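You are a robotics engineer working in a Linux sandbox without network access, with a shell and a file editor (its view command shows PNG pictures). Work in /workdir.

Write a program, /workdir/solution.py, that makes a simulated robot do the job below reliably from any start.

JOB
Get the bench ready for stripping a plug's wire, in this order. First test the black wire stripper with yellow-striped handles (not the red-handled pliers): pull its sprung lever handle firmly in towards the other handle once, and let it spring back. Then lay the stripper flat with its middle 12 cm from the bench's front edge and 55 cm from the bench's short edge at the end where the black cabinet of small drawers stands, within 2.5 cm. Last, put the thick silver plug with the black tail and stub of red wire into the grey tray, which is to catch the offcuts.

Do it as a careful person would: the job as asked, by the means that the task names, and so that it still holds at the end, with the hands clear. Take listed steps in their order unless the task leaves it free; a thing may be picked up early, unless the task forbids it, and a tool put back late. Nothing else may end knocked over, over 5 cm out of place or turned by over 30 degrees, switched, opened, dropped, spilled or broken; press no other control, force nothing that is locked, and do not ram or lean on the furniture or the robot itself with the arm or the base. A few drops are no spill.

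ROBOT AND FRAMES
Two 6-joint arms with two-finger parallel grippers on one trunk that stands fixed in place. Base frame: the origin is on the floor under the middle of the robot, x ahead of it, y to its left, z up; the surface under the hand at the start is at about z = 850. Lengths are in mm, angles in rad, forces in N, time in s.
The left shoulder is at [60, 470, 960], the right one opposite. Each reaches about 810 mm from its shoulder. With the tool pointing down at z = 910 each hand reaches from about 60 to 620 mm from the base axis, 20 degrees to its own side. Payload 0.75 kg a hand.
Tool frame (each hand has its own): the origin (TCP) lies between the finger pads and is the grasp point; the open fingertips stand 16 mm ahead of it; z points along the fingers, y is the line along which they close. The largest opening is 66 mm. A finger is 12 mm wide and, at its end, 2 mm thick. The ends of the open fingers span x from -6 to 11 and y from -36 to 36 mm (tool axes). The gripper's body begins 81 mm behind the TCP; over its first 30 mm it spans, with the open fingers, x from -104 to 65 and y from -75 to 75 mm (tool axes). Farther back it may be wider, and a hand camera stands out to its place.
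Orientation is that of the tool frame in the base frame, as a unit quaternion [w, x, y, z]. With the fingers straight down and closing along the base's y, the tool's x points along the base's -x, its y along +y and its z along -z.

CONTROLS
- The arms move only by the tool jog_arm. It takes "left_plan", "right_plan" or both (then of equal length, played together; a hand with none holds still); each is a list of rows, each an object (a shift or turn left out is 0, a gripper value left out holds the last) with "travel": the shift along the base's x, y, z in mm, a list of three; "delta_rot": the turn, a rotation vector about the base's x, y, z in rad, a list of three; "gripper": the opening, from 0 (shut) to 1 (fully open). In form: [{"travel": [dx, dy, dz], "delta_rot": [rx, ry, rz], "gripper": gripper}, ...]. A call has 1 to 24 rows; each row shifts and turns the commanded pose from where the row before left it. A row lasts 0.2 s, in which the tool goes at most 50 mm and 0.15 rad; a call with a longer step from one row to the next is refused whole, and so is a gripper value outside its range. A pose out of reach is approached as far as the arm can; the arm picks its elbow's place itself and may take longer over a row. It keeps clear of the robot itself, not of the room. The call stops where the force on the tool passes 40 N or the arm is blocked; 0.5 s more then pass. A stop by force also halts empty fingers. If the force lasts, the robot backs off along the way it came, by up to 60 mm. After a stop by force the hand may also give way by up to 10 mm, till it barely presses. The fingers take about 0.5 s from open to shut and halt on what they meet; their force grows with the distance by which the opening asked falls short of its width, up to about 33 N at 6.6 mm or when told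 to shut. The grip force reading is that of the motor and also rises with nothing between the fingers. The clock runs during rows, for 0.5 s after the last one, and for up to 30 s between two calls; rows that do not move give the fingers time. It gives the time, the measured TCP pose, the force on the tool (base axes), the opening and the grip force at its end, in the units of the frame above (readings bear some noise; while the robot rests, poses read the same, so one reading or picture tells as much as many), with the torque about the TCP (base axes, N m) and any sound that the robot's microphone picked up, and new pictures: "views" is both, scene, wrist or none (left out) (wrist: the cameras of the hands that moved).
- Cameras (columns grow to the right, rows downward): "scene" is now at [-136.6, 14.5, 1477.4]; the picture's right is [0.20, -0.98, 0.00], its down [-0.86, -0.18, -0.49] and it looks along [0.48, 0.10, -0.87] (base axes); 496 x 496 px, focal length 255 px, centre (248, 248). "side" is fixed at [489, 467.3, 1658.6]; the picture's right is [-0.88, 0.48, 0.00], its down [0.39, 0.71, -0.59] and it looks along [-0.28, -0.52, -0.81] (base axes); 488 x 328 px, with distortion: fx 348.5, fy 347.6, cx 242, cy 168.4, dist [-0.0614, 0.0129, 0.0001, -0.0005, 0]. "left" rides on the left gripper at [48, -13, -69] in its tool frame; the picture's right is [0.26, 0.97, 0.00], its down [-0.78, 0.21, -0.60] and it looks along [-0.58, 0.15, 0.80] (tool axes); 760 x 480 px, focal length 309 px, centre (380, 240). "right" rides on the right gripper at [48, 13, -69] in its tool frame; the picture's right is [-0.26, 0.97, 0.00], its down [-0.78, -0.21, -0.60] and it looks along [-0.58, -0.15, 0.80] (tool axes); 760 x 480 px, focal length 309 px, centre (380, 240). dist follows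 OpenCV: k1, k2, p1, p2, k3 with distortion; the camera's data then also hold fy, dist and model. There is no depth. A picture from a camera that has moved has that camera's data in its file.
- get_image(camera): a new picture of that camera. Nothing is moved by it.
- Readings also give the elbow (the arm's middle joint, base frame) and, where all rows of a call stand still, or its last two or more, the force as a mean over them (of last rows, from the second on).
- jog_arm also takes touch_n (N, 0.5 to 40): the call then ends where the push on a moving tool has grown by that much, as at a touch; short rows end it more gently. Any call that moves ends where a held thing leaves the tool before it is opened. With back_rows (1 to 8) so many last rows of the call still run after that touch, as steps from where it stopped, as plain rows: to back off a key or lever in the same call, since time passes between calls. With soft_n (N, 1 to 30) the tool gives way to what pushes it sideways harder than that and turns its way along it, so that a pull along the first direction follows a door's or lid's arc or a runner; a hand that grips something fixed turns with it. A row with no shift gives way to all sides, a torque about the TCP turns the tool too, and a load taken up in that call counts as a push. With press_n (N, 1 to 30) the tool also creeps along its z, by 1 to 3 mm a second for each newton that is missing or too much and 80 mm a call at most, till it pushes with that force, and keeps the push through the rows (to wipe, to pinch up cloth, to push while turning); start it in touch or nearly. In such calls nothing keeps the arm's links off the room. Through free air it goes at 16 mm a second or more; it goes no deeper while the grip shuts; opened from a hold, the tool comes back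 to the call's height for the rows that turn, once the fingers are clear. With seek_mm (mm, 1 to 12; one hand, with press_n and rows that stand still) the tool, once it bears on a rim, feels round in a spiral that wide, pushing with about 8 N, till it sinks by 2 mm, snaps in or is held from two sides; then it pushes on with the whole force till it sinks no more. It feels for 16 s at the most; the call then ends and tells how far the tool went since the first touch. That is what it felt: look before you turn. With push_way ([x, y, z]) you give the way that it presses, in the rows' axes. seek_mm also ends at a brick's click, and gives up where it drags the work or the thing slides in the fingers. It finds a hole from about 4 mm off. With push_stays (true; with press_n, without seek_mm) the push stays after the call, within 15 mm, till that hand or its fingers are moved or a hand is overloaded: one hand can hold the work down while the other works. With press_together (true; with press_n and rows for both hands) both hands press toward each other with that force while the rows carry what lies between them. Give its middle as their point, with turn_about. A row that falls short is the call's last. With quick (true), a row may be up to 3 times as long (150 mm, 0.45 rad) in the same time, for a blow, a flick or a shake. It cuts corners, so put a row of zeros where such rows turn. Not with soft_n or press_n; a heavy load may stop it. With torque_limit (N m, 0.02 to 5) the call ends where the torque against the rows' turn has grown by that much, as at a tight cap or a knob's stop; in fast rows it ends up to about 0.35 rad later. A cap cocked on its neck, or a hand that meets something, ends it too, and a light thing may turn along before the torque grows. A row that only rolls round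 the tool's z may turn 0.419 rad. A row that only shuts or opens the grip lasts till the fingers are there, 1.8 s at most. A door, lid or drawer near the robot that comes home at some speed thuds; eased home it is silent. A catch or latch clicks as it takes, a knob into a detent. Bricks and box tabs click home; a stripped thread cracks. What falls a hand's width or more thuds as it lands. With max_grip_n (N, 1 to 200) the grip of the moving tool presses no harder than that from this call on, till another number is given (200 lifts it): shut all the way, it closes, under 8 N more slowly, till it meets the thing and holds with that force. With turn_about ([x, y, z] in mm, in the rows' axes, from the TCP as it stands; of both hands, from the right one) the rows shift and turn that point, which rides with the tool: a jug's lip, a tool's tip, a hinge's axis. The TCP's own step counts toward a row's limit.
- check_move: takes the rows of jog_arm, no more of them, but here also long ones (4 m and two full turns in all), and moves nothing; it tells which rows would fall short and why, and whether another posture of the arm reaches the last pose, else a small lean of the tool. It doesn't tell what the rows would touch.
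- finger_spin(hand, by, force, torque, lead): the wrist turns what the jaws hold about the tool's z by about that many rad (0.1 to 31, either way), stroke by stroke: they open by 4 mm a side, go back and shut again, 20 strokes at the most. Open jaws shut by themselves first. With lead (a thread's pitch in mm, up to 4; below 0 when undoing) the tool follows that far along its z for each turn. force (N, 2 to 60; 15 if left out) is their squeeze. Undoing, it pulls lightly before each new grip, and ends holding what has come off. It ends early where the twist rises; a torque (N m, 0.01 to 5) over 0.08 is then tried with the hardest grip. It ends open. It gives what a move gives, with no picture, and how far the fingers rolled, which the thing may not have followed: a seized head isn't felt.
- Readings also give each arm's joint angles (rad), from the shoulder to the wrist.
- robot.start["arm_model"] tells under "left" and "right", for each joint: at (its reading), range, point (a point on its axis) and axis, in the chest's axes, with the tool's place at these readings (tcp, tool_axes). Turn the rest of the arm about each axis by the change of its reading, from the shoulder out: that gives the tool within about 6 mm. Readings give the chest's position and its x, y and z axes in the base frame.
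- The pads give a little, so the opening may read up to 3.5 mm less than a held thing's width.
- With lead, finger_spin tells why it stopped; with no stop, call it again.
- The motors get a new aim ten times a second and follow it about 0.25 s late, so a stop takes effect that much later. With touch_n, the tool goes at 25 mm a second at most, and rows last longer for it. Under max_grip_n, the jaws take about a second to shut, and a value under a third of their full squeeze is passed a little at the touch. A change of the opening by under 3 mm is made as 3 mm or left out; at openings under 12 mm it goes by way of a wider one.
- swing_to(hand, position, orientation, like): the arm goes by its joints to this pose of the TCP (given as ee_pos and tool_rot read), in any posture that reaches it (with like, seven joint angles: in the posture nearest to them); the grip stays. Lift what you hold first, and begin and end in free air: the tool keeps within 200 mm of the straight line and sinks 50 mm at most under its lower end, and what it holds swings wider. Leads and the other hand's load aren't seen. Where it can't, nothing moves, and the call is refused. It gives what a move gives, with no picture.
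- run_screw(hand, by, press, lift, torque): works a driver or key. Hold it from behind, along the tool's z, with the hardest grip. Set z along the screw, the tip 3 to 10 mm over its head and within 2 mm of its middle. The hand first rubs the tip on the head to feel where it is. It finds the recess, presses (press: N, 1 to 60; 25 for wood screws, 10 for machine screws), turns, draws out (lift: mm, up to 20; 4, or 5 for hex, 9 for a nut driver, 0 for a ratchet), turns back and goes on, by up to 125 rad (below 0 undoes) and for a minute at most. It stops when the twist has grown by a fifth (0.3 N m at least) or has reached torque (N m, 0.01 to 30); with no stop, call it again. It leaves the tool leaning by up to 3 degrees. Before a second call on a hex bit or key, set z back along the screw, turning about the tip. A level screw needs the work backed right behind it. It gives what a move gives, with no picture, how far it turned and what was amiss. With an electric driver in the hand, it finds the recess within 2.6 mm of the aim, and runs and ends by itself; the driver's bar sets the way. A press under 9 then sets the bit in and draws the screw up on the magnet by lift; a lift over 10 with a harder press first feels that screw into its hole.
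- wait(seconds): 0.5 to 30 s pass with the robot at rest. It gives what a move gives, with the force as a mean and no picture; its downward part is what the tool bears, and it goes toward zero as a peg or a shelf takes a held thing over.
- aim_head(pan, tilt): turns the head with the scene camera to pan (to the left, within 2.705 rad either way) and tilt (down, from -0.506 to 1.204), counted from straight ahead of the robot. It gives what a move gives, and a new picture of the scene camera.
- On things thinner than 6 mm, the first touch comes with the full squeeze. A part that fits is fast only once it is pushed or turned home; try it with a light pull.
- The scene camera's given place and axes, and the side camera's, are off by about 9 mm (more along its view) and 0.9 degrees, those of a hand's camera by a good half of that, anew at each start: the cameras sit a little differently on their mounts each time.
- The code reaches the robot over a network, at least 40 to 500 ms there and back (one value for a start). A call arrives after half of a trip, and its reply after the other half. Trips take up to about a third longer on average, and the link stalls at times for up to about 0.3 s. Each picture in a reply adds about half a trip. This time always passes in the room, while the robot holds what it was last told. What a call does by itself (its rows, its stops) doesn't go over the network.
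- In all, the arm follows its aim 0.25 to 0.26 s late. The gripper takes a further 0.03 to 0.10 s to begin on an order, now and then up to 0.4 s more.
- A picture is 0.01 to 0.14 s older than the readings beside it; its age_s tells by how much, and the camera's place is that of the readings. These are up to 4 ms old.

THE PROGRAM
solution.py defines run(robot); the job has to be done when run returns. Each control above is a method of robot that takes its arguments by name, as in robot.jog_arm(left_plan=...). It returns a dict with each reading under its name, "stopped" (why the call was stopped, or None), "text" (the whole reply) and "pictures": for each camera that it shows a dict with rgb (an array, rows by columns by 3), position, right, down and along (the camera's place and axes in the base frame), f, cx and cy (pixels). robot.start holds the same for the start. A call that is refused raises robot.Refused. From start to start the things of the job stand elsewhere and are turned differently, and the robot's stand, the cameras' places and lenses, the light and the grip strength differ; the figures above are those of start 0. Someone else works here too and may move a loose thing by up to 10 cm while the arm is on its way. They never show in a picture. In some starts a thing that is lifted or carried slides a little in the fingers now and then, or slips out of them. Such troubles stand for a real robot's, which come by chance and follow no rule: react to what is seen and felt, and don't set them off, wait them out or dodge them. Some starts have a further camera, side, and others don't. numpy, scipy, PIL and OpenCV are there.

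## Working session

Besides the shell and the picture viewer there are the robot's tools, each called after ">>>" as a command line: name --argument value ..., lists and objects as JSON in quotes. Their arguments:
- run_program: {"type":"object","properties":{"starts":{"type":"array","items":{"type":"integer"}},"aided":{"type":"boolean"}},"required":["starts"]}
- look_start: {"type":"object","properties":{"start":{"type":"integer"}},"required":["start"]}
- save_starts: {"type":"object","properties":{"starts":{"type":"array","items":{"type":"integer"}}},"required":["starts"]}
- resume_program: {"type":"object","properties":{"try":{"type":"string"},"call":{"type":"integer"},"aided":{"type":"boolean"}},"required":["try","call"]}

Start 0 reads:
clock: 0.0
left_ee_pos: [322.7, 146.6, 1055.3]
left_tool_rot: [-0.004, 0.001, 1.0, 0.005]
left_force: [1.0, 0.2, 1.0]
left_ft_torque: [0.08, 0.05, 0.03]
left_opening: 66.0
left_grasp_force: 0.1
left_joint angles: [0.888, 0.206, 0.0, 1.321, 0.0, 1.628, 0.887]
left_elbow: [134.9, 376.9, 1242.0]
right_ee_pos: [328.3, -132.2, 1026.4]
right_tool_rot: [-0.003, -0.001, 1.0, -0.004]
right_force: [0.2, 0.1, 0.0]
right_ft_torque: [0.03, -0.01, -0.01]
right_opening: 66.0
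right_grasp_force: 0.1
right_joint angles: [0.899, 0.257, 0.0, 1.344, 0.002, 1.552, 0.897]
right_elbow: [143.0, -365.1, 1235.0]
chest position: [0.1, 0.0, 960.1]
chest axes: [[1.0, 0.0, 0.0], [0.0, 1.0, 0.0], [0.0, 0.0, 1.0]]
head pan, tilt: [0.202, 1.063]
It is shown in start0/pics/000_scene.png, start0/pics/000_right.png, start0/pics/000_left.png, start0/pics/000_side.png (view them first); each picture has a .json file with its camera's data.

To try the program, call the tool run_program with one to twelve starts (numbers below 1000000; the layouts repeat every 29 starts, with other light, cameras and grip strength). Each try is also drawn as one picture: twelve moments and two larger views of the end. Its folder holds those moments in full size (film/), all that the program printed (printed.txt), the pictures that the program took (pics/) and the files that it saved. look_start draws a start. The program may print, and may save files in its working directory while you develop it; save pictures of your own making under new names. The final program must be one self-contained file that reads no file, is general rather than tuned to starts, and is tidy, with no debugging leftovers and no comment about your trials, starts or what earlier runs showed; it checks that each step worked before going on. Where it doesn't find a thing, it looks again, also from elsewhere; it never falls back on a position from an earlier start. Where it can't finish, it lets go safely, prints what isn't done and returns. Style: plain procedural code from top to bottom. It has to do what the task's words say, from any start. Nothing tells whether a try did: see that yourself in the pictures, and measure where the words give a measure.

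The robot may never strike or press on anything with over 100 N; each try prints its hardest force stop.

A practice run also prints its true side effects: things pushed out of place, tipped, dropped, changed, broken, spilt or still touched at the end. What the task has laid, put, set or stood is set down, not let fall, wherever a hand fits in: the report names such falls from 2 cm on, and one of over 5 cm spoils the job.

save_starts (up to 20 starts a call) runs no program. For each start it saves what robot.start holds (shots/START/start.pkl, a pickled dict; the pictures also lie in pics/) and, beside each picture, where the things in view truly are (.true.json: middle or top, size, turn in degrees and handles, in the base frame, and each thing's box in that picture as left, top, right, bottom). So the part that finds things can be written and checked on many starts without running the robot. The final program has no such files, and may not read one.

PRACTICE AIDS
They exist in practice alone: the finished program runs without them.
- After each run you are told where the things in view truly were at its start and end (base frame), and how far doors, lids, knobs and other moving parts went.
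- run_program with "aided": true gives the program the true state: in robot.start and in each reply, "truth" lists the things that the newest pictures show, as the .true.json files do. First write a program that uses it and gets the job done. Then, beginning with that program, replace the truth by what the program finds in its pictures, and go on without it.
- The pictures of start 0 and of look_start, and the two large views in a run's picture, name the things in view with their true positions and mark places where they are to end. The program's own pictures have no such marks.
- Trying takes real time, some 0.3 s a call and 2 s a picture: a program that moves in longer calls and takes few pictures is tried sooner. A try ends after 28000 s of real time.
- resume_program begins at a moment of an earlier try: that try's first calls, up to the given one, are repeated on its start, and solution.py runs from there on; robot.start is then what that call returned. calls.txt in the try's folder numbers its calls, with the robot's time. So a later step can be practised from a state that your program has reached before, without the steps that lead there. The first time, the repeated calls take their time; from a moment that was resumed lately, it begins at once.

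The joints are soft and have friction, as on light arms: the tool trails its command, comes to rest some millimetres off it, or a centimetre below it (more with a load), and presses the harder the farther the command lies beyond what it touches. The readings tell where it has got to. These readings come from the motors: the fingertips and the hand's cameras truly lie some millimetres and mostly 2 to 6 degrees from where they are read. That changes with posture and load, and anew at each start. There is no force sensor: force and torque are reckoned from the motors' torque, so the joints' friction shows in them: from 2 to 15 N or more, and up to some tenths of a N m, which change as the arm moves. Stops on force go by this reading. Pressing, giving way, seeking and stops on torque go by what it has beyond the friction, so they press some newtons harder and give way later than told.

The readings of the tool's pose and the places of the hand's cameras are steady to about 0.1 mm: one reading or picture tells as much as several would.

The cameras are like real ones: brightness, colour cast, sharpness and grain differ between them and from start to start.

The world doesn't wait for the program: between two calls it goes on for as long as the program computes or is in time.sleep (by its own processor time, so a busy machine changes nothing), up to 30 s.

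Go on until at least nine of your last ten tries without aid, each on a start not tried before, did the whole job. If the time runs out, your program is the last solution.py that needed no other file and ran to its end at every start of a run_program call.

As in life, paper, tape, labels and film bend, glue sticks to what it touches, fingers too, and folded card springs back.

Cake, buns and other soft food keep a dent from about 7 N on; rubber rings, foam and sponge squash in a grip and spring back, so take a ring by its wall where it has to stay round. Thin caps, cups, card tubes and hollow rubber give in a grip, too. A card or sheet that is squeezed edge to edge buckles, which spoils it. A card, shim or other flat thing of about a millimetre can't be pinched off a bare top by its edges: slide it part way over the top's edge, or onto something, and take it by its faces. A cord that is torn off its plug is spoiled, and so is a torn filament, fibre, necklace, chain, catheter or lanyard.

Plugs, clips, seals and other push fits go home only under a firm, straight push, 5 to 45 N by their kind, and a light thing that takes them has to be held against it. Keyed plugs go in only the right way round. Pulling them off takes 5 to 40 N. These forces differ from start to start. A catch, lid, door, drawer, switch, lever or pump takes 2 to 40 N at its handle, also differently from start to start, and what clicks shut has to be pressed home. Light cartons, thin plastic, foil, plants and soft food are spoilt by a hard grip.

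```bash
cd /workdir; ls -laR . | head -50; cat start0/pics/*.json; nproc; free -g; python3 -c "import cv2, numpy, scipy; print(cv2.__version__, numpy.__version__, scipy.__version__)"; pip list 2>/dev/null
```

```text
.:
total 16
drwxr-xr-x  4 agent agent 4096 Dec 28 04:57 .
drwxr-xr-x 22 root  root  4096 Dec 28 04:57 ..
drwxr-xr-x  2 agent agent 4096 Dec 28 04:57 pics
drwxr-xr-x  3 agent agent 4096 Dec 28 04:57 start0

./pics:
total 8
drwxr-xr-x 2 agent agent 4096 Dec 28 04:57 .
drwxr-xr-x 4 agent agent 4096 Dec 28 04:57 ..

./start0:
total 12
drwxr-xr-x 3 agent agent 4096 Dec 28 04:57 .
drwxr-xr-x 4 agent agent 4096 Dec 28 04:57 ..
drwxr-xr-x 2 agent agent 4096 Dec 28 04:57 pics

./start0/pics:
total 1648
drwxr-xr-x 2 agent agent   4096 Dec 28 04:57 .
drwxr-xr-x 3 agent agent   4096 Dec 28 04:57 ..
-rw-r--r-- 1 agent agent    195 Jan  1  1970 000_left.json
-rw-r--r-- 1 agent agent 542642 Jan  1  1970 000_left.png
-rw-r--r-- 1 agent agent    197 Jan  1  1970 000_right.json
-rw-r--r-- 1 agent agent 522420 Jan  1  1970 000_right.png
-rw-r--r-- 1 agent agent    194 Jan  1  1970 000_scene.json
-rw-r--r-- 1 agent agent 321638 Jan  1  1970 000_scene.png
-rw-r--r-- 1 agent agent    274 Jan  1  1970 000_side.json
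-rw-r--r-- 1 agent agent 267088 Jan  1  1970 000_side.png
{"position": [275.4, 134.7, 1123.7], "right": [-0.2551, 0.9668, 0.012], "down": [0.7805, 0.1985, 0.5928], "along": [0.5708, 0.1606, -0.8052], "f": 308.8, "cx": 380.0, "cy": 240.0, "age_s": 0.051}{"position": [281.2, -118.5, 1096.0], "right": [0.2536, 0.9672, -0.0094], "down": [0.7811, -0.199, 0.5919], "along": [0.5706, -0.1574, -0.806], "f": 308.8, "cx": 380.0, "cy": 240.0, "age_s": 0.041}{"position": [-136.6, 14.5, 1477.4], "right": [0.2014, -0.9795, 0.0], "down": [-0.856, -0.176, -0.4862], "along": [0.4762, 0.0979, -0.8739], "f": 255.3, "cx": 248.0, "cy": 248.0, "age_s": 0.029}{"position": [489.0, 467.3, 1658.6], "right": [-0.8778, 0.4791, 0.0], "down": [0.3859, 0.7071, -0.5925], "along": [-0.2839, -0.5201, -0.8055], "f": 348.5, "cx": 242.0, "cy": 168.4, "fy": 347.6, "dist": [-0.0614, 0.0129, 0.0001, -0.0005, 0], "model": "radial", "age_s": 0.07}2
               total        used        free      shared  buff/cache   available
Mem:               3           0           3           0           0           3
Swap:              0           0           0
4.12.0 2.3.5 1.16.1
```

View /workdir/start0/pics/000_scene.png

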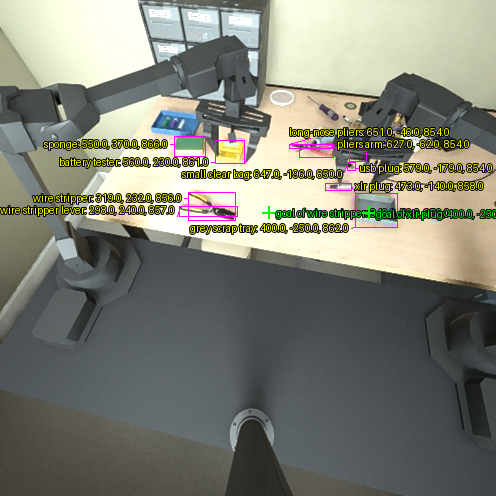

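View /workdir/start0/pics/000_right.png

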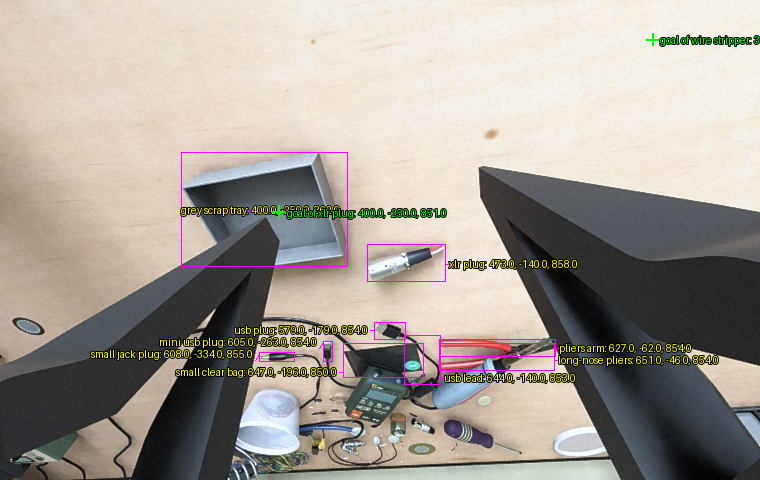

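View /workdir/start0/pics/000_left.png

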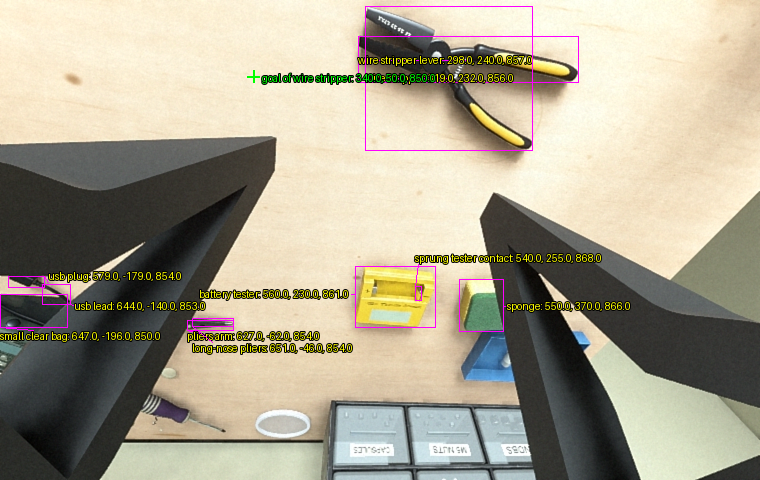

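View /workdir/start0/pics/000_side.png

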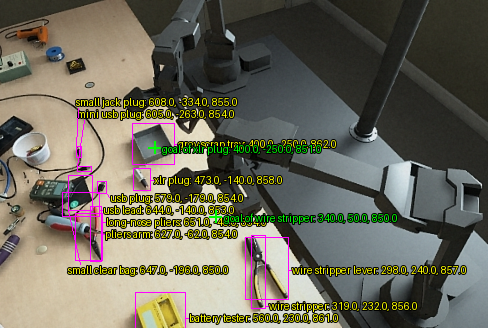

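>>> save_starts --starts '[0,1,2,3,4,5,6,7,8,9,10,11,12,13,14,15,16,17,18,19]'

```text
shots/0: start.pkl, pics/000_scene.true.json, pics/000_right.true.json, pics/000_left.true.json, pics/000_side.true.json
shots/1: start.pkl, pics/000_scene.true.json, pics/000_right.true.json, pics/000_left.true.json, pics/000_side.true.json
shots/2: start.pkl, pics/000_scene.true.json, pics/000_right.true.json, pics/000_left.true.json, pics/000_side.true.json
shots/3: start.pkl, pics/000_scene.true.json, pics/000_right.true.json, pics/000_left.true.json, pics/000_side.true.json
shots/4: start.pkl, pics/000_scene.true.json, pics/000_right.true.json, pics/000_left.true.json, pics/000_side.true.json
shots/5: start.pkl, pics/000_scene.true.json, pics/000_right.true.json, pics/000_left.true.json, pics/000_side.true.json
shots/6: start.pkl, pics/000_scene.true.json, pics/000_right.true.json, pics/000_left.true.json, pics/000_side.true.json
shots/7: start.pkl, pics/000_scene.true.json, pics/000_right.true.json, pics/000_left.true.json, pics/000_side.true.json
shots/8: start.pkl, pics/000_scene.true.json, pics/000_right.true.json, pics/000_left.true.json, pics/000_side.true.json
shots/9: start.pkl, pics/000_scene.true.json, pics/000_right.true.json, pics/000_left.true.json, pics/000_side.true.json
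shots/10: start.pkl, pics/000_scene.true.json, pics/000_right.true.json, pics/000_left.true.json, pics/000_side.true.json
shots/11: start.pkl, pics/000_scene.true.json, pics/000_right.true.json, pics/000_left.true.json, pics/000_side.true.json
shots/12: start.pkl, pics/000_scene.true.json, pics/000_right.true.json, pics/000_left.true.json, pics/000_side.true.json
shots/13: start.pkl, pics/000_scene.true.json, pics/000_right.true.json, pics/000_left.true.json, pics/000_side.true.json
shots/14: start.pkl, pics/000_scene.true.json, pics/000_right.true.json, pics/000_left.true.json, pics/000_side.true.json
shots/15: start.pkl, pics/000_scene.true.json, pics/000_right.true.json, pics/000_left.true.json, pics/000_side.true.json
shots/16: start.pkl, pics/000_scene.true.json, pics/000_right.true.json, pics/000_left.true.json, pics/000_side.true.json
shots/17: start.pkl, pics/000_scene.true.json, pics/000_right.true.json, pics/000_left.true.json, pics/000_side.true.json
shots/18: start.pkl, pics/000_scene.true.json, pics/000_right.true.json, pics/000_left.true.json, pics/000_side.true.json
shots/19: start.pkl, pics/000_scene.true.json, pics/000_right.true.json, pics/000_left.true.json, pics/000_side.true.json
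```

>>> save_starts --starts '[20,21,22,23,24,25,26,27,28,29,30,31,32,33,34,35,36,37,38,39]'

```text
shots/20: start.pkl, pics/000_scene.true.json, pics/000_right.true.json, pics/000_left.true.json, pics/000_side.true.json
shots/21: start.pkl, pics/000_scene.true.json, pics/000_right.true.json, pics/000_left.true.json, pics/000_side.true.json
shots/22: start.pkl, pics/000_scene.true.json, pics/000_right.true.json, pics/000_left.true.json, pics/000_side.true.json
shots/23: start.pkl, pics/000_scene.true.json, pics/000_right.true.json, pics/000_left.true.json, pics/000_side.true.json
shots/24: start.pkl, pics/000_scene.true.json, pics/000_right.true.json, pics/000_left.true.json, pics/000_side.true.json
shots/25: start.pkl, pics/000_scene.true.json, pics/000_right.true.json, pics/000_left.true.json, pics/000_side.true.json
shots/26: start.pkl, pics/000_scene.true.json, pics/000_right.true.json, pics/000_left.true.json, pics/000_side.true.json
shots/27: start.pkl, pics/000_scene.true.json, pics/000_right.true.json, pics/000_left.true.json, pics/000_side.true.json
shots/28: start.pkl, pics/000_scene.true.json, pics/000_right.true.json, pics/000_left.true.json, pics/000_side.true.json
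shots/29: start.pkl, pics/000_scene.true.json, pics/000_right.true.json, pics/000_left.true.json, pics/000_side.true.json
shots/30: start.pkl, pics/000_scene.true.json, pics/000_right.true.json, pics/000_left.true.json, pics/000_side.true.json
shots/31: start.pkl, pics/000_scene.true.json, pics/000_right.true.json, pics/000_left.true.json, pics/000_side.true.json
shots/32: start.pkl, pics/000_scene.true.json, pics/000_right.true.json, pics/000_left.true.json, pics/000_side.true.json
shots/33: start.pkl, pics/000_scene.true.json, pics/000_right.true.json, pics/000_left.true.json, pics/000_side.true.json
shots/34: start.pkl, pics/000_scene.true.json, pics/000_right.true.json, pics/000_left.true.json, pics/000_side.true.json
shots/35: start.pkl, pics/000_scene.true.json, pics/000_right.true.json, pics/000_left.true.json, pics/000_side.true.json
shots/36: start.pkl, pics/000_scene.true.json, pics/000_right.true.json, pics/000_left.true.json, pics/000_side.true.json
shots/37: start.pkl, pics/000_scene.true.json, pics/000_right.true.json, pics/000_left.true.json, pics/000_side.true.json
shots/38: start.pkl, pics/000_scene.true.json, pics/000_right.true.json, pics/000_left.true.json, pics/000_side.true.json
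shots/39: start.pkl, pics/000_scene.true.json, pics/000_right.true.json, pics/000_left.true.json, pics/000_side.true.json
```

```bash
cd /workdir; ls shots/0/pics shots/5/pics; cat shots/0/pics/000_scene.true.json; echo; cat shots/0/pics/000_left.true.json; echo; python3 -c "
import pickle, numpy as np
d=pickle.load(open('shots/0/start.pkl','rb'))
for k,v in d.items():
    if k=='pictures':
        for c,p in v.items(): print(c,{a:(b.shape if hasattr(b,'shape') and b.ndim==3 else b) for a,b in p.items()})
    else: print(k,repr(v))
"
```

```text
shots/0/pics:
000_left.json
000_left.png
000_left.true.json
000_right.json
000_right.png
000_right.true.json
000_scene.json
000_scene.png
000_scene.true.json
000_side.json
000_side.png
000_side.true.json

shots/5/pics:
000_left.json
000_left.png
000_left.true.json
000_right.json
000_right.png
000_right.true.json
000_scene.json
000_scene.png
000_scene.true.json
000_side.json
000_side.png
000_side.true.json
{"time_s": 0.0, "things": [{"name": "wire stripper lever", "centre": [298.0, 240.0, 857.0], "moves": "turns", "axis": [0.0, 0.0, -1.0], "pivot": [302.0, 207.0, 857.0], "now": -0.0, "shut_open": [0.0, 11.0], "box": [179, 206, 237, 216]}, {"name": "wire stripper", "centre": [319.0, 232.0, 856.0], "size": [163.0, 76.0, 14.0], "yaw": -90.0, "tilt": 0, "foot_top_z": [849.0, 864.0], "box": [188, 192, 235, 220]}, {"name": "workbench front strip", "top": [360.0, -300.0, 850.0], "size": [1700.0, 240.0], "yaw": -90.0}, {"name": "xlr plug", "centre": [473.0, -140.0, 858.0], "size": [76.0, 19.0, 19.0], "yaw": 98.0, "tilt": 6, "foot_top_z": [844.0, 872.0], "box": [325, 183, 351, 190]}, {"name": "grey scrap tray", "top": [400.0, -250.0, 851.0], "size": [104.0, 84.0], "yaw": -90.0}, {"name": "grey scrap tray", "centre": [400.0, -250.0, 862.0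], "size": [110.0, 90.0, 25.0], "yaw": -90.0, "tilt": 0, "foot_top_z": [850.0, 875.0], "box": [355, 193, 397, 227]}, {"name": "sprung tester contact", "centre": [540.0, 255.0, 868.0], "moves": "slides", "axis": [0.0, 1.0, 0.0], "now": -0.0, "shut_open": [0.0, 3.0]}, {"name": "usb plug", "centre": [579.0, -179.0, 854.0], "size": [30.0, 16.0, 8.0], "yaw": 52.0, "tilt": 0, "foot_top_z": [850.0, 858.0], "box": [347, 162, 355, 170]}, {"name": "battery tester", "centre": [560.0, 230.0, 861.0], "size": [84.0, 80.0, 22.0], "yaw": -90.0, "tilt": 0, "foot_top_z": [850.0, 872.0], "box": [215, 140, 244, 163]}, {"name": "mini usb plug", "centre": [605.0, -263.0, 854.0], "size": [30.0, 10.0, 8.0], "yaw": -16.0, "tilt": 0, "foot_top_z": [850.0, 858.0]}, {"name": "pliers arm", "centre": [627.0, -62.0, 854.0], "moves": "turns", "axis": [0.0, 0.0, -1.0], "pivot": [643.0, -18.0, 854.0], "now": -0.0, "shut_open": [0.0, 30.0], "box": [299, 144, 333, 157]}, {"name": "usb lead", "centre": [644.0, -140.0, 853.0], "corners": [[696.0, -135.0, 858.0], [692.0, -131.0, 857.0], [593.0, -162.0, 854.0], [593.0, -162.0, 854.0]], "top_z": 858.0}, {"name": "sponge", "centre": [550.0, 370.0, 866.0], "corners": [[587.0, 331.0, 853.0], [572.0, 419.0, 853.0], [513.0, 409.0, 853.0], [528.0, 321.0, 867.0]], "top_z": 882.0, "box": [174, 136, 205, 156]}, {"name": "small clear bag", "centre": [647.0, -196.0, 850.0], "corners": [[679.0, -244.0, 850.0], [676.0, -148.0, 850.0], [614.0, -149.0, 850.0], [617.0, -245.0, 850.0]], "top_z": 850.0, "own_corners": [[614.0, -149.0, 850.0], [617.0, -245.0, 850.0], [679.0, -244.0, 850.0], [676.0, -148.0, 850.0]], "lies_open": 1.0, "box": [349, 151, 366, 161]}, {"name": "long-nose pliers", "centre": [651.0, -46.0, 854.0], "size": [159.0, 33.0, 9.0], "yaw": -90.0, "tilt": 0, "foot_top_z":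 [850.0, 859.0], "box": [289, 144, 332, 148]}, {"name": "small jack plug", "centre": [608.0, -334.0, 855.0], "size": [10.0, 10.0, 48.0], "yaw": -97.0, "tilt": 90, "foot_top_z": [850.0, 860.0]}]}
{"time_s": 0.0, "things": [{"name": "wire stripper lever", "centre": [298.0, 240.0, 857.0], "moves": "turns", "axis": [0.0, 0.0, -1.0], "pivot": [302.0, 207.0, 857.0], "now": -0.0, "shut_open": [0.0, 11.0], "box": [358, 36, 578, 82]}, {"name": "wire stripper", "centre": [319.0, 232.0, 856.0], "size": [163.0, 76.0, 14.0], "yaw": -90.0, "tilt": 0, "foot_top_z": [849.0, 864.0], "box": [365, 6, 532, 150]}, {"name": "workbench front strip", "top": [360.0, -300.0, 850.0], "size": [1700.0, 240.0], "yaw": -90.0}, {"name": "xlr plug", "centre": [473.0, -140.0, 858.0], "size": [76.0, 19.0, 19.0], "yaw": 98.0, "tilt": 6, "foot_top_z": [844.0, 872.0]}, {"name": "grey scrap tray", "top": [400.0, -250.0, 851.0], "size": [104.0, 84.0], "yaw": -90.0}, {"name": "grey scrap tray", "centre": [400.0, -250.0, 862.0], "size": [110.0, 90.0, 25.0], "yaw": -90.0, "tilt": 0, "foot_top_z": [850.0, 875.0]}, {"name": "sprung tester contact", "centre": [540.0, 255.0, 868.0], "moves": "slides", "axis": [0.0, 1.0, 0.0], "now": -0.0, "shut_open": [0.0, 3.0], "box": [415, 286, 421, 300]}, {"name": "usb plug", "centre": [579.0, -179.0, 854.0], "size": [30.0, 16.0, 8.0], "yaw": 52.0, "tilt": 0, "foot_top_z": [850.0, 858.0], "box": [8, 276, 44, 287]}, {"name": "battery tester", "centre": [560.0, 230.0, 861.0], "size": [84.0, 80.0, 22.0], "yaw": -90.0, "tilt": 0, "foot_top_z": [850.0, 872.0], "box": [355, 266, 435, 327]}, {"name": "mini usb plug", "centre": [605.0, -263.0, 854.0], "size": [30.0, 10.0, 8.0], "yaw": -16.0, "tilt": 0, "foot_top_z": [850.0, 858.0]}, {"name": "pliers arm", "centre": [627.0, -62.0, 854.0],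 "moves": "turns", "axis": [0.0, 0.0, -1.0], "pivot": [643.0, -18.0, 854.0], "now": -0.0, "shut_open": [0.0, 30.0], "box": [187, 320, 233, 330]}, {"name": "usb lead", "centre": [644.0, -140.0, 853.0], "corners": [[696.0, -135.0, 858.0], [692.0, -131.0, 857.0], [593.0, -162.0, 854.0], [593.0, -162.0, 854.0]], "top_z": 858.0, "box": [42, 284, 70, 304]}, {"name": "sponge", "centre": [550.0, 370.0, 866.0], "corners": [[587.0, 331.0, 853.0], [572.0, 419.0, 853.0], [513.0, 409.0, 853.0], [528.0, 321.0, 867.0]], "top_z": 882.0, "box": [459, 279, 503, 331]}, {"name": "small clear bag", "centre": [647.0, -196.0, 850.0], "corners": [[679.0, -244.0, 850.0], [676.0, -148.0, 850.0], [614.0, -149.0, 850.0], [617.0, -245.0, 850.0]], "top_z": 850.0, "own_corners": [[614.0, -149.0, 850.0], [617.0, -245.0, 850.0], [679.0, -244.0, 850.0], [676.0, -148.0, 850.0]], "lies_open": 1.0, "box": [0, 294, 67, 327]}, {"name": "long-nose pliers", "centre": [651.0, -46.0, 854.0], "size": [159.0, 33.0, 9.0], "yaw": -90.0, "tilt": 0, "foot_top_z": [850.0, 859.0], "box": [192, 318, 233, 326]}, {"name": "small jack plug", "centre": [608.0, -334.0, 855.0], "size": [10.0, 10.0, 48.0], "yaw": -97.0, "tilt": 90, "foot_top_z": [850.0, 860.0]}]}
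stopped None
text 'clock: 0.0\nleft_ee_pos: [322.7, 146.6, 1055.3]\nleft_tool_rot: [-0.004, 0.001, 1.0, 0.005]\nleft_force: [1.0, 0.2, 1.0]\nleft_ft_torque: [0.08, 0.05, 0.03]\nleft_opening: 66.0\nleft_grasp_force: 0.1\nleft_joint angles: [0.888, 0.206, 0.0, 1.321, 0.0, 1.628, 0.887]\nleft_elbow: [134.9, 376.9, 1242.0]\nright_ee_pos: [328.3, -132.2, 1026.4]\nright_tool_rot: [-0.003, -0.001, 1.0, -0.004]\nright_force: [0.2, 0.1, 0.0]\nright_ft_torque: [0.03, -0.01, -0.01]\nright_opening: 66.0\nright_grasp_force: 0.1\nright_joint angles: [0.899, 0.257, 0.0, 1.344, 0.002, 1.552, 0.897]\nright_elbow: [143.0, -365.1, 1235.0]\nchest position: [0.1, 0.0, 960.1]\nchest axes: [[1.0, 0.0, 0.0], [0.0, 1.0, 0.0], [0.0, 0.0, 1.0]]\nhead pan, tilt: [0.202, 1.063]'
clock 0.0
left_ee_pos [322.7, 146.6, 1055.3]
left_tool_rot [-0.004, 0.001, 1.0, 0.005]
left_force [1.0, 0.2, 1.0]
left_ft_torque [0.08, 0.05, 0.03]
left_opening 66.0
left_grasp_force 0.1
left_joint angles [0.888, 0.206, 0.0, 1.321, 0.0, 1.628, 0.887]
left_elbow [134.9, 376.9, 1242.0]
right_ee_pos [328.3, -132.2, 1026.4]
right_tool_rot [-0.003, -0.001, 1.0, -0.004]
right_force [0.2, 0.1, 0.0]
right_ft_torque [0.03, -0.01, -0.01]
right_opening 66.0
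right_grasp_force 0.1
right_joint angles [0.899, 0.257, 0.0, 1.344, 0.002, 1.552, 0.897]
right_elbow [143.0, -365.1, 1235.0]
chest position [0.1, 0.0, 960.1]
chest axes [[1.0, 0.0, 0.0], [0.0, 1.0, 0.0], [0.0, 0.0, 1.0]]
head pan, tilt [0.202, 1.063]
scene {'position': array([-136.6,   14.5, 1477.4]), 'right': array([ 0.2014, -0.9795,  0.    ]), 'down': array([-0.856 , -0.176 , -0.4862]), 'along': array([ 0.4762,  0.0979, -0.8739]), 'f': 255.3, 'cx': 248.0, 'cy': 248.0, 'age_s': 0.029, 'rgb': (496, 496, 3)}
right {'position': array([ 281.2, -118.5, 1096. ]), 'right': array([ 0.2536,  0.9672, -0.0094]), 'down': array([ 0.7811, -0.199 ,  0.5919]), 'along': array([ 0.5706, -0.1574, -0.806 ]), 'f': 308.8, 'cx': 380.0, 'cy': 240.0, 'age_s': 0.041, 'rgb': (480, 760, 3)}
left {'position': array([ 275.4,  134.7, 1123.7]), 'right': array([-0.2551,  0.9668,  0.012 ]), 'down': array([0.7805, 0.1985, 0.5928]), 'along': array([ 0.5708,  0.1606, -0.8052]), 'f': 308.8, 'cx': 380.0, 'cy': 240.0, 'age_s': 0.051, 'rgb': (480, 760, 3)}
side {'position': array([ 489. ,  467.3, 1658.6]), 'right': array([-0.8778,  0.4791,  0.    ]), 'down': array([ 0.3859,  0.7071, -0.5925]), 'along': array([-0.2839, -0.5201, -0.8055]), 'f': 348.5, 'cx': 242.0, 'cy': 168.4, 'fy': 347.6, 'dist': array([-0.0614,  0.0129,  0.0001, -0.0005,  0.    ]), 'model': 'radial', 'age_s': 0.07, 'rgb': (328, 488, 3)}
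arm_model {'left': {'at': [0.8889, 0.20508, 0.0, 1.32087, -0.00052, 1.62804, 0.8861], 'range': [[-3.05433, 3.05433], [-1.81514, 1.22173], [0.0, 0.0], [0.03491, 3.10669], [-3.05433, 3.05433], [-1.8326, 2.19911], [-3.05433, 3.05433]], 'point': [[60.0, 470.0, -48.0], [60.0, 470.0, 0.0], [60.0, 470.0, 0.0], [135.3, 377.3, 281.6], [261.2, 222.2, 290.5], [324.1, 144.6, 295.0], [323.4, 145.7, 190.3]], 'axis': [[0.0, 0.0, -1.0], [0.7764, 0.6303, 0.0], [0.0, 0.0, 0.0], [0.7764, 0.6303, 0.0], [-0.6296, 0.7756, -0.0448], [0.7764, 0.6303, 0.0005], [0.0074, -0.0099, 0.9999]], 'slides': [False, False, False, False, False, False, False], 'tcp': [322.7, 146.6, 95.3], 'tool_axes': [[-1.0, 0.0019, 0.0067], [0.002, 0.9999, 0.0099], [-0.0066, 0.0099, -0.9999]]}, 'right': {'at': [0.89919, 0.25621, 0.0, 1.34478, 0.00122, 1.55212, 0.8964], 'range': [[-3.05433, 3.05433], [-1.81514, 1.22173], [0.0, 0.0], [0.03491, 3.10669], [-3.05433, 3.05433], [-1.8326, 2.19911], [-3.05433, 3.05433]], 'point': [[60.0, -470.0, -48.1], [60.0, -470.0, 0.0], [60.0, -470.0, 0.0], [143.1, -365.4, 275.1], [267.5, -208.9, 269.1], [329.7, -130.6, 266.1], [328.9, -131.5, 161.3]], 'axis': [[0.0, 0.0, 1.0], [-0.7828, 0.6222, 0.0], [0.0, 0.0, 0.0], [-0.7828, 0.6222, 0.0], [0.6219, 0.7825, -0.0301], [-0.7828, 0.6223, 0.0012], [-0.0081, -0.0081, -0.9999]], 'slides': [False, False, False, False, False, False, False], 'tcp': [328.2, -132.3, 66.3], 'tool_axes': [[-1.0, -0.0019, 0.0073], [-0.002, 1.0, -0.0081], [-0.0073, -0.0081, -0.9999]]}}
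```

```bash
cd /workdir; cat > tab.py <<'E'
import pickle, json, glob, numpy as np, os
for s in range(40):
    d=pickle.load(open(f'shots/{s}/start.pkl','rb'))
    T={}
    for f in glob.glob(f'shots/{s}/pics/*.true.json'):
        for t in json.load(open(f))['things']:
            T[t['name']+('_top' if 'top' in t else '')]=t
    def g(n):
        t=T.get(n)
        if not t: return 'none'
        return f"{[int(x) for x in t.get('centre',t.get('top'))]} y{t.get('yaw')}"
    lv=T.get('wire stripper lever',{})
    print(s,'STR',g('wire stripper'),'piv',lv.get('pivot'),lv.get('shut_open'),'| XLR',g('xlr plug'),'| TRAY',g('grey scrap tray'),'| BENCH',g('workbench front strip_top'), 'side' in d['pictures'])
E
python3 tab.py
python3 - <<'E'
import cv2, numpy as np
for k in range(0,3):
    ims=[]
    for s in range(k*12,k*12+12):
        im=cv2.imread(f'/workdir/shots/{s}/pics/000_scene.png')
        cv2.putText(im,str(s),(5,480),0,1,(0,255,255),2)
        ims.append(im)
    M=np.vstack([np.hstack(ims[i*4:i*4+4]) for i in range(3)])
    cv2.imwrite(f'/workdir/m_scene{k}.png',M)
E
```

```text
0 STR [319, 232, 856] y-90.0 piv [302.0, 207.0, 857.0] [0.0, 11.0] | XLR [473, -140, 858] y98.0 | TRAY [400, -250, 862] y-90.0 | BENCH [360, -300, 850] y-90.0 True
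1 STR [360, 267, 856] y-90.0 piv [343.0, 242.0, 857.0] [0.0, 11.0] | XLR [410, -130, 858] y100.0 | TRAY [400, -250, 862] y-90.0 | BENCH [360, -300, 850] y-90.0 True
2 STR [335, 288, 856] y-90.0 piv [318.0, 263.0, 857.0] [0.0, 11.0] | XLR [280, -88, 858] y-60.0 | TRAY [400, -200, 862] y-90.0 | BENCH [360, -250, 850] y-90.0 True
3 STR [350, 309, 856] y-90.0 piv [333.0, 284.0, 857.0] [0.0, 11.0] | XLR [316, -49, 858] y65.0 | TRAY [400, -200, 862] y-90.0 | BENCH [360, -250, 850] y-90.0 True
4 STR [401, 232, 856] y-90.0 piv [384.0, 207.0, 857.0] [0.0, 11.0] | XLR [267, -111, 858] y-138.0 | TRAY [400, -250, 862] y-90.0 | BENCH [360, -300, 850] y-90.0 True
5 STR [378, 238, 856] y-90.0 piv [361.0, 213.0, 857.0] [0.0, 11.0] | XLR [496, -94, 858] y-62.0 | TRAY [400, -250, 862] y-90.0 | BENCH [360, -300, 850] y-90.0 True
6 STR [437, 313, 856] y-90.0 piv [420.0, 288.0, 857.0] [0.0, 11.0] | XLR [345, -32, 858] y-53.0 | TRAY [400, -200, 862] y-90.0 | BENCH [360, -250, 850] y-90.0 True
7 STR [430, 240, 856] y-90.0 piv [413.0, 215.0, 857.0] [0.0, 11.0] | XLR [501, -80, 858] y3.0 | TRAY [400, -250, 862] y-90.0 | BENCH [360, -300, 850] y-90.0 True
8 STR [418, 261, 856] y-90.0 piv [401.0, 236.0, 857.0] [0.0, 11.0] | XLR [523, 8, 858] y137.0 | TRAY [450, -250, 862] y-90.0 | BENCH [410, -300, 850] y-90.0 True
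9 STR [365, 243, 856] y-90.0 piv [348.0, 218.0, 857.0] [0.0, 11.0] | XLR [407, -62, 858] y5.0 | TRAY [400, -250, 862] y-90.0 | BENCH [360, -300, 850] y-90.0 True
10 STR [365, 239, 856] y-90.0 piv [348.0, 214.0, 857.0] [0.0, 11.0] | XLR [283, -118, 858] y93.0 | TRAY [400, -250, 862] y-90.0 | BENCH [360, -300, 850] y-90.0 True
11 STR [341, 191, 856] y-90.0 piv [324.0, 166.0, 857.0] [0.0, 11.0] | XLR [294, -270, 858] y-102.0 | TRAY [400, -300, 862] y-90.0 | BENCH [360, -350, 850] y-90.0 True
12 STR [471, 197, 856] y-90.0 piv [454.0, 172.0, 857.0] [0.0, 11.0] | XLR [519, -125, 858] y168.0 | TRAY [450, -300, 862] y-90.0 | BENCH [410, -350, 850] y-90.0 True
13 STR [291, 197, 856] y-90.0 piv [274.0, 172.0, 857.0] [0.0, 11.0] | XLR [475, -105, 858] y59.0 | TRAY [400, -300, 862] y-90.0 | BENCH [360, -350, 850] y-90.0 True
14 STR [432, 289, 856] y-90.0 piv [415.0, 264.0, 857.0] [0.0, 11.0] | XLR [343, -104, 858] y-170.0 | TRAY [400, -200, 862] y-90.0 | BENCH [360, -250, 850] y-90.0 True
15 STR [416, 205, 856] y-90.0 piv [399.0, 180.0, 857.0] [0.0, 11.0] | XLR [342, -132, 858] y89.0 | TRAY [450, -300, 862] y-90.0 | BENCH [410, -350, 850] y-90.0 True
16 STR [410, 255, 856] y-90.0 piv [393.0, 230.0, 857.0] [0.0, 11.0] | XLR [294, -227, 858] y180.0 | TRAY [400, -250, 862] y-90.0 | BENCH [360, -300, 850] y-90.0 True
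17 STR [447, 237, 856] y-90.0 piv [430.0, 212.0, 857.0] [0.0, 11.0] | XLR [515, -110, 858] y-164.0 | TRAY [450, -250, 862] y-90.0 | BENCH [410, -300, 850] y-90.0 True
18 STR [345, 188, 856] y-90.0 piv [328.0, 163.0, 857.0] [0.0, 11.0] | XLR [436, -145, 858] y-81.0 | TRAY [400, -300, 862] y-90.0 | BENCH [360, -350, 850] y-90.0 True
19 STR [421, 243, 856] y-90.0 piv [404.0, 218.0, 857.0] [0.0, 11.0] | XLR [374, -84, 858] y18.0 | TRAY [400, -250, 862] y-90.0 | BENCH [360, -300, 850] y-90.0 True
20 STR [360, 313, 856] y-90.0 piv [343.0, 288.0, 857.0] [0.0, 11.0] | XLR [299, -63, 858] y149.0 | TRAY [400, -200, 862] y-90.0 | BENCH [360, -250, 850] y-90.0 True
21 STR [397, 241, 856] y-90.0 piv [380.0, 216.0, 857.0] [0.0, 11.0] | XLR [475, -50, 858] y-63.0 | TRAY [400, -250, 862] y-90.0 | BENCH [360, -300, 850] y-90.0 True
22 STR [319, 233, 856] y-90.0 piv [302.0, 208.0, 857.0] [0.0, 11.0] | XLR [375, -120, 858] y47.0 | TRAY [400, -250, 862] y-90.0 | BENCH [360, -300, 850] y-90.0 True
23 STR [436, 236, 856] y-90.0 piv [419.0, 211.0, 857.0] [0.0, 11.0] | XLR [519, -130, 858] y1.0 | TRAY [450, -250, 862] y-90.0 | BENCH [410, -300, 850] y-90.0 True
24 STR [318, 252, 856] y-90.0 piv [301.0, 227.0, 857.0] [0.0, 11.0] | XLR [532, 8, 858] y80.0 | TRAY [450, -250, 862] y-90.0 | BENCH [410, -300, 850] y-90.0 True
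25 STR [279, 211, 856] y-90.0 piv [262.0, 186.0, 857.0] [0.0, 11.0] | XLR [430, -196, 858] y166.0 | TRAY [400, -300, 862] y-90.0 | BENCH [360, -350, 850] y-90.0 True
26 STR [339, 245, 856] y-90.0 piv [322.0, 220.0, 857.0] [0.0, 11.0] | XLR [521, -83, 858] y134.0 | TRAY [450, -250, 862] y-90.0 | BENCH [410, -300, 850] y-90.0 True
27 STR [409, 304, 856] y-90.0 piv [392.0, 279.0, 857.0] [0.0, 11.0] | XLR [330, -69, 858] y29.0 | TRAY [400, -200, 862] y-90.0 | BENCH [360, -250, 850] y-90.0 True
28 STR [442, 204, 856] y-90.0 piv [425.0, 179.0, 857.0] [0.0, 11.0] | XLR [404, -196, 858] y21.0 | TRAY [400, -300, 862] y-90.0 | BENCH [360, -350, 850] y-90.0 True
29 STR [319, 232, 856] y-90.0 piv [302.0, 207.0, 857.0] [0.0, 11.0] | XLR [473, -140, 858] y98.0 | TRAY [400, -250, 862] y-90.0 | BENCH [360, -300, 850] y-90.0 True
30 STR [360, 267, 856] y-90.0 piv [343.0, 242.0, 857.0] [0.0, 11.0] | XLR [409, -130, 858] y99.0 | TRAY [400, -250, 862] y-90.0 | BENCH [360, -300, 850] y-90.0 True
31 STR [335, 288, 856] y-90.0 piv [318.0, 263.0, 857.0] [0.0, 11.0] | XLR [280, -88, 858] y-60.0 | TRAY [400, -200, 862] y-90.0 | BENCH [360, -250, 850] y-90.0 True
32 STR [350, 309, 856] y-90.0 piv [333.0, 284.0, 857.0] [0.0, 11.0] | XLR [316, -49, 858] y65.0 | TRAY [400, -200, 862] y-90.0 | BENCH [360, -250, 850] y-90.0 True
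33 STR [401, 232, 856] y-90.0 piv [384.0, 207.0, 857.0] [0.0, 11.0] | XLR [267, -111, 858] y-138.0 | TRAY [400, -250, 862] y-90.0 | BENCH [360, -300, 850] y-90.0 True
34 STR [378, 238, 856] y-90.0 piv [361.0, 213.0, 857.0] [0.0, 11.0] | XLR [496, -94, 858] y-62.0 | TRAY [400, -250, 862] y-90.0 | BENCH [360, -300, 850] y-90.0 True
35 STR [437, 313, 856] y-90.0 piv [420.0, 288.0, 857.0] [0.0, 11.0] | XLR [345, -32, 858] y-53.0 | TRAY [400, -200, 862] y-90.0 | BENCH [360, -250, 850] y-90.0 True
36 STR [430, 240, 856] y-90.0 piv [413.0, 215.0, 857.0] [0.0, 11.0] | XLR [501, -80, 858] y3.0 | TRAY [400, -250, 862] y-90.0 | BENCH [360, -300, 850] y-90.0 True
37 STR [418, 261, 856] y-90.0 piv [401.0, 236.0, 857.0] [0.0, 11.0] | XLR [523, 8, 858] y137.0 | TRAY [450, -250, 862] y-90.0 | BENCH [410, -300, 850] y-90.0 True
38 STR [365, 243, 856] y-90.0 piv [348.0, 218.0, 857.0] [0.0, 11.0] | XLR [407, -62, 858] y5.0 | TRAY [400, -250, 862] y-90.0 | BENCH [360, -300, 850] y-90.0 True
39 STR [365, 239, 856] y-90.0 piv [348.0, 214.0, 857.0] [0.0, 11.0] | XLR [283, -118, 858] y93.0 | TRAY [400, -250, 862] y-90.0 | BENCH [360, -300, 850] y-90.0 True
```

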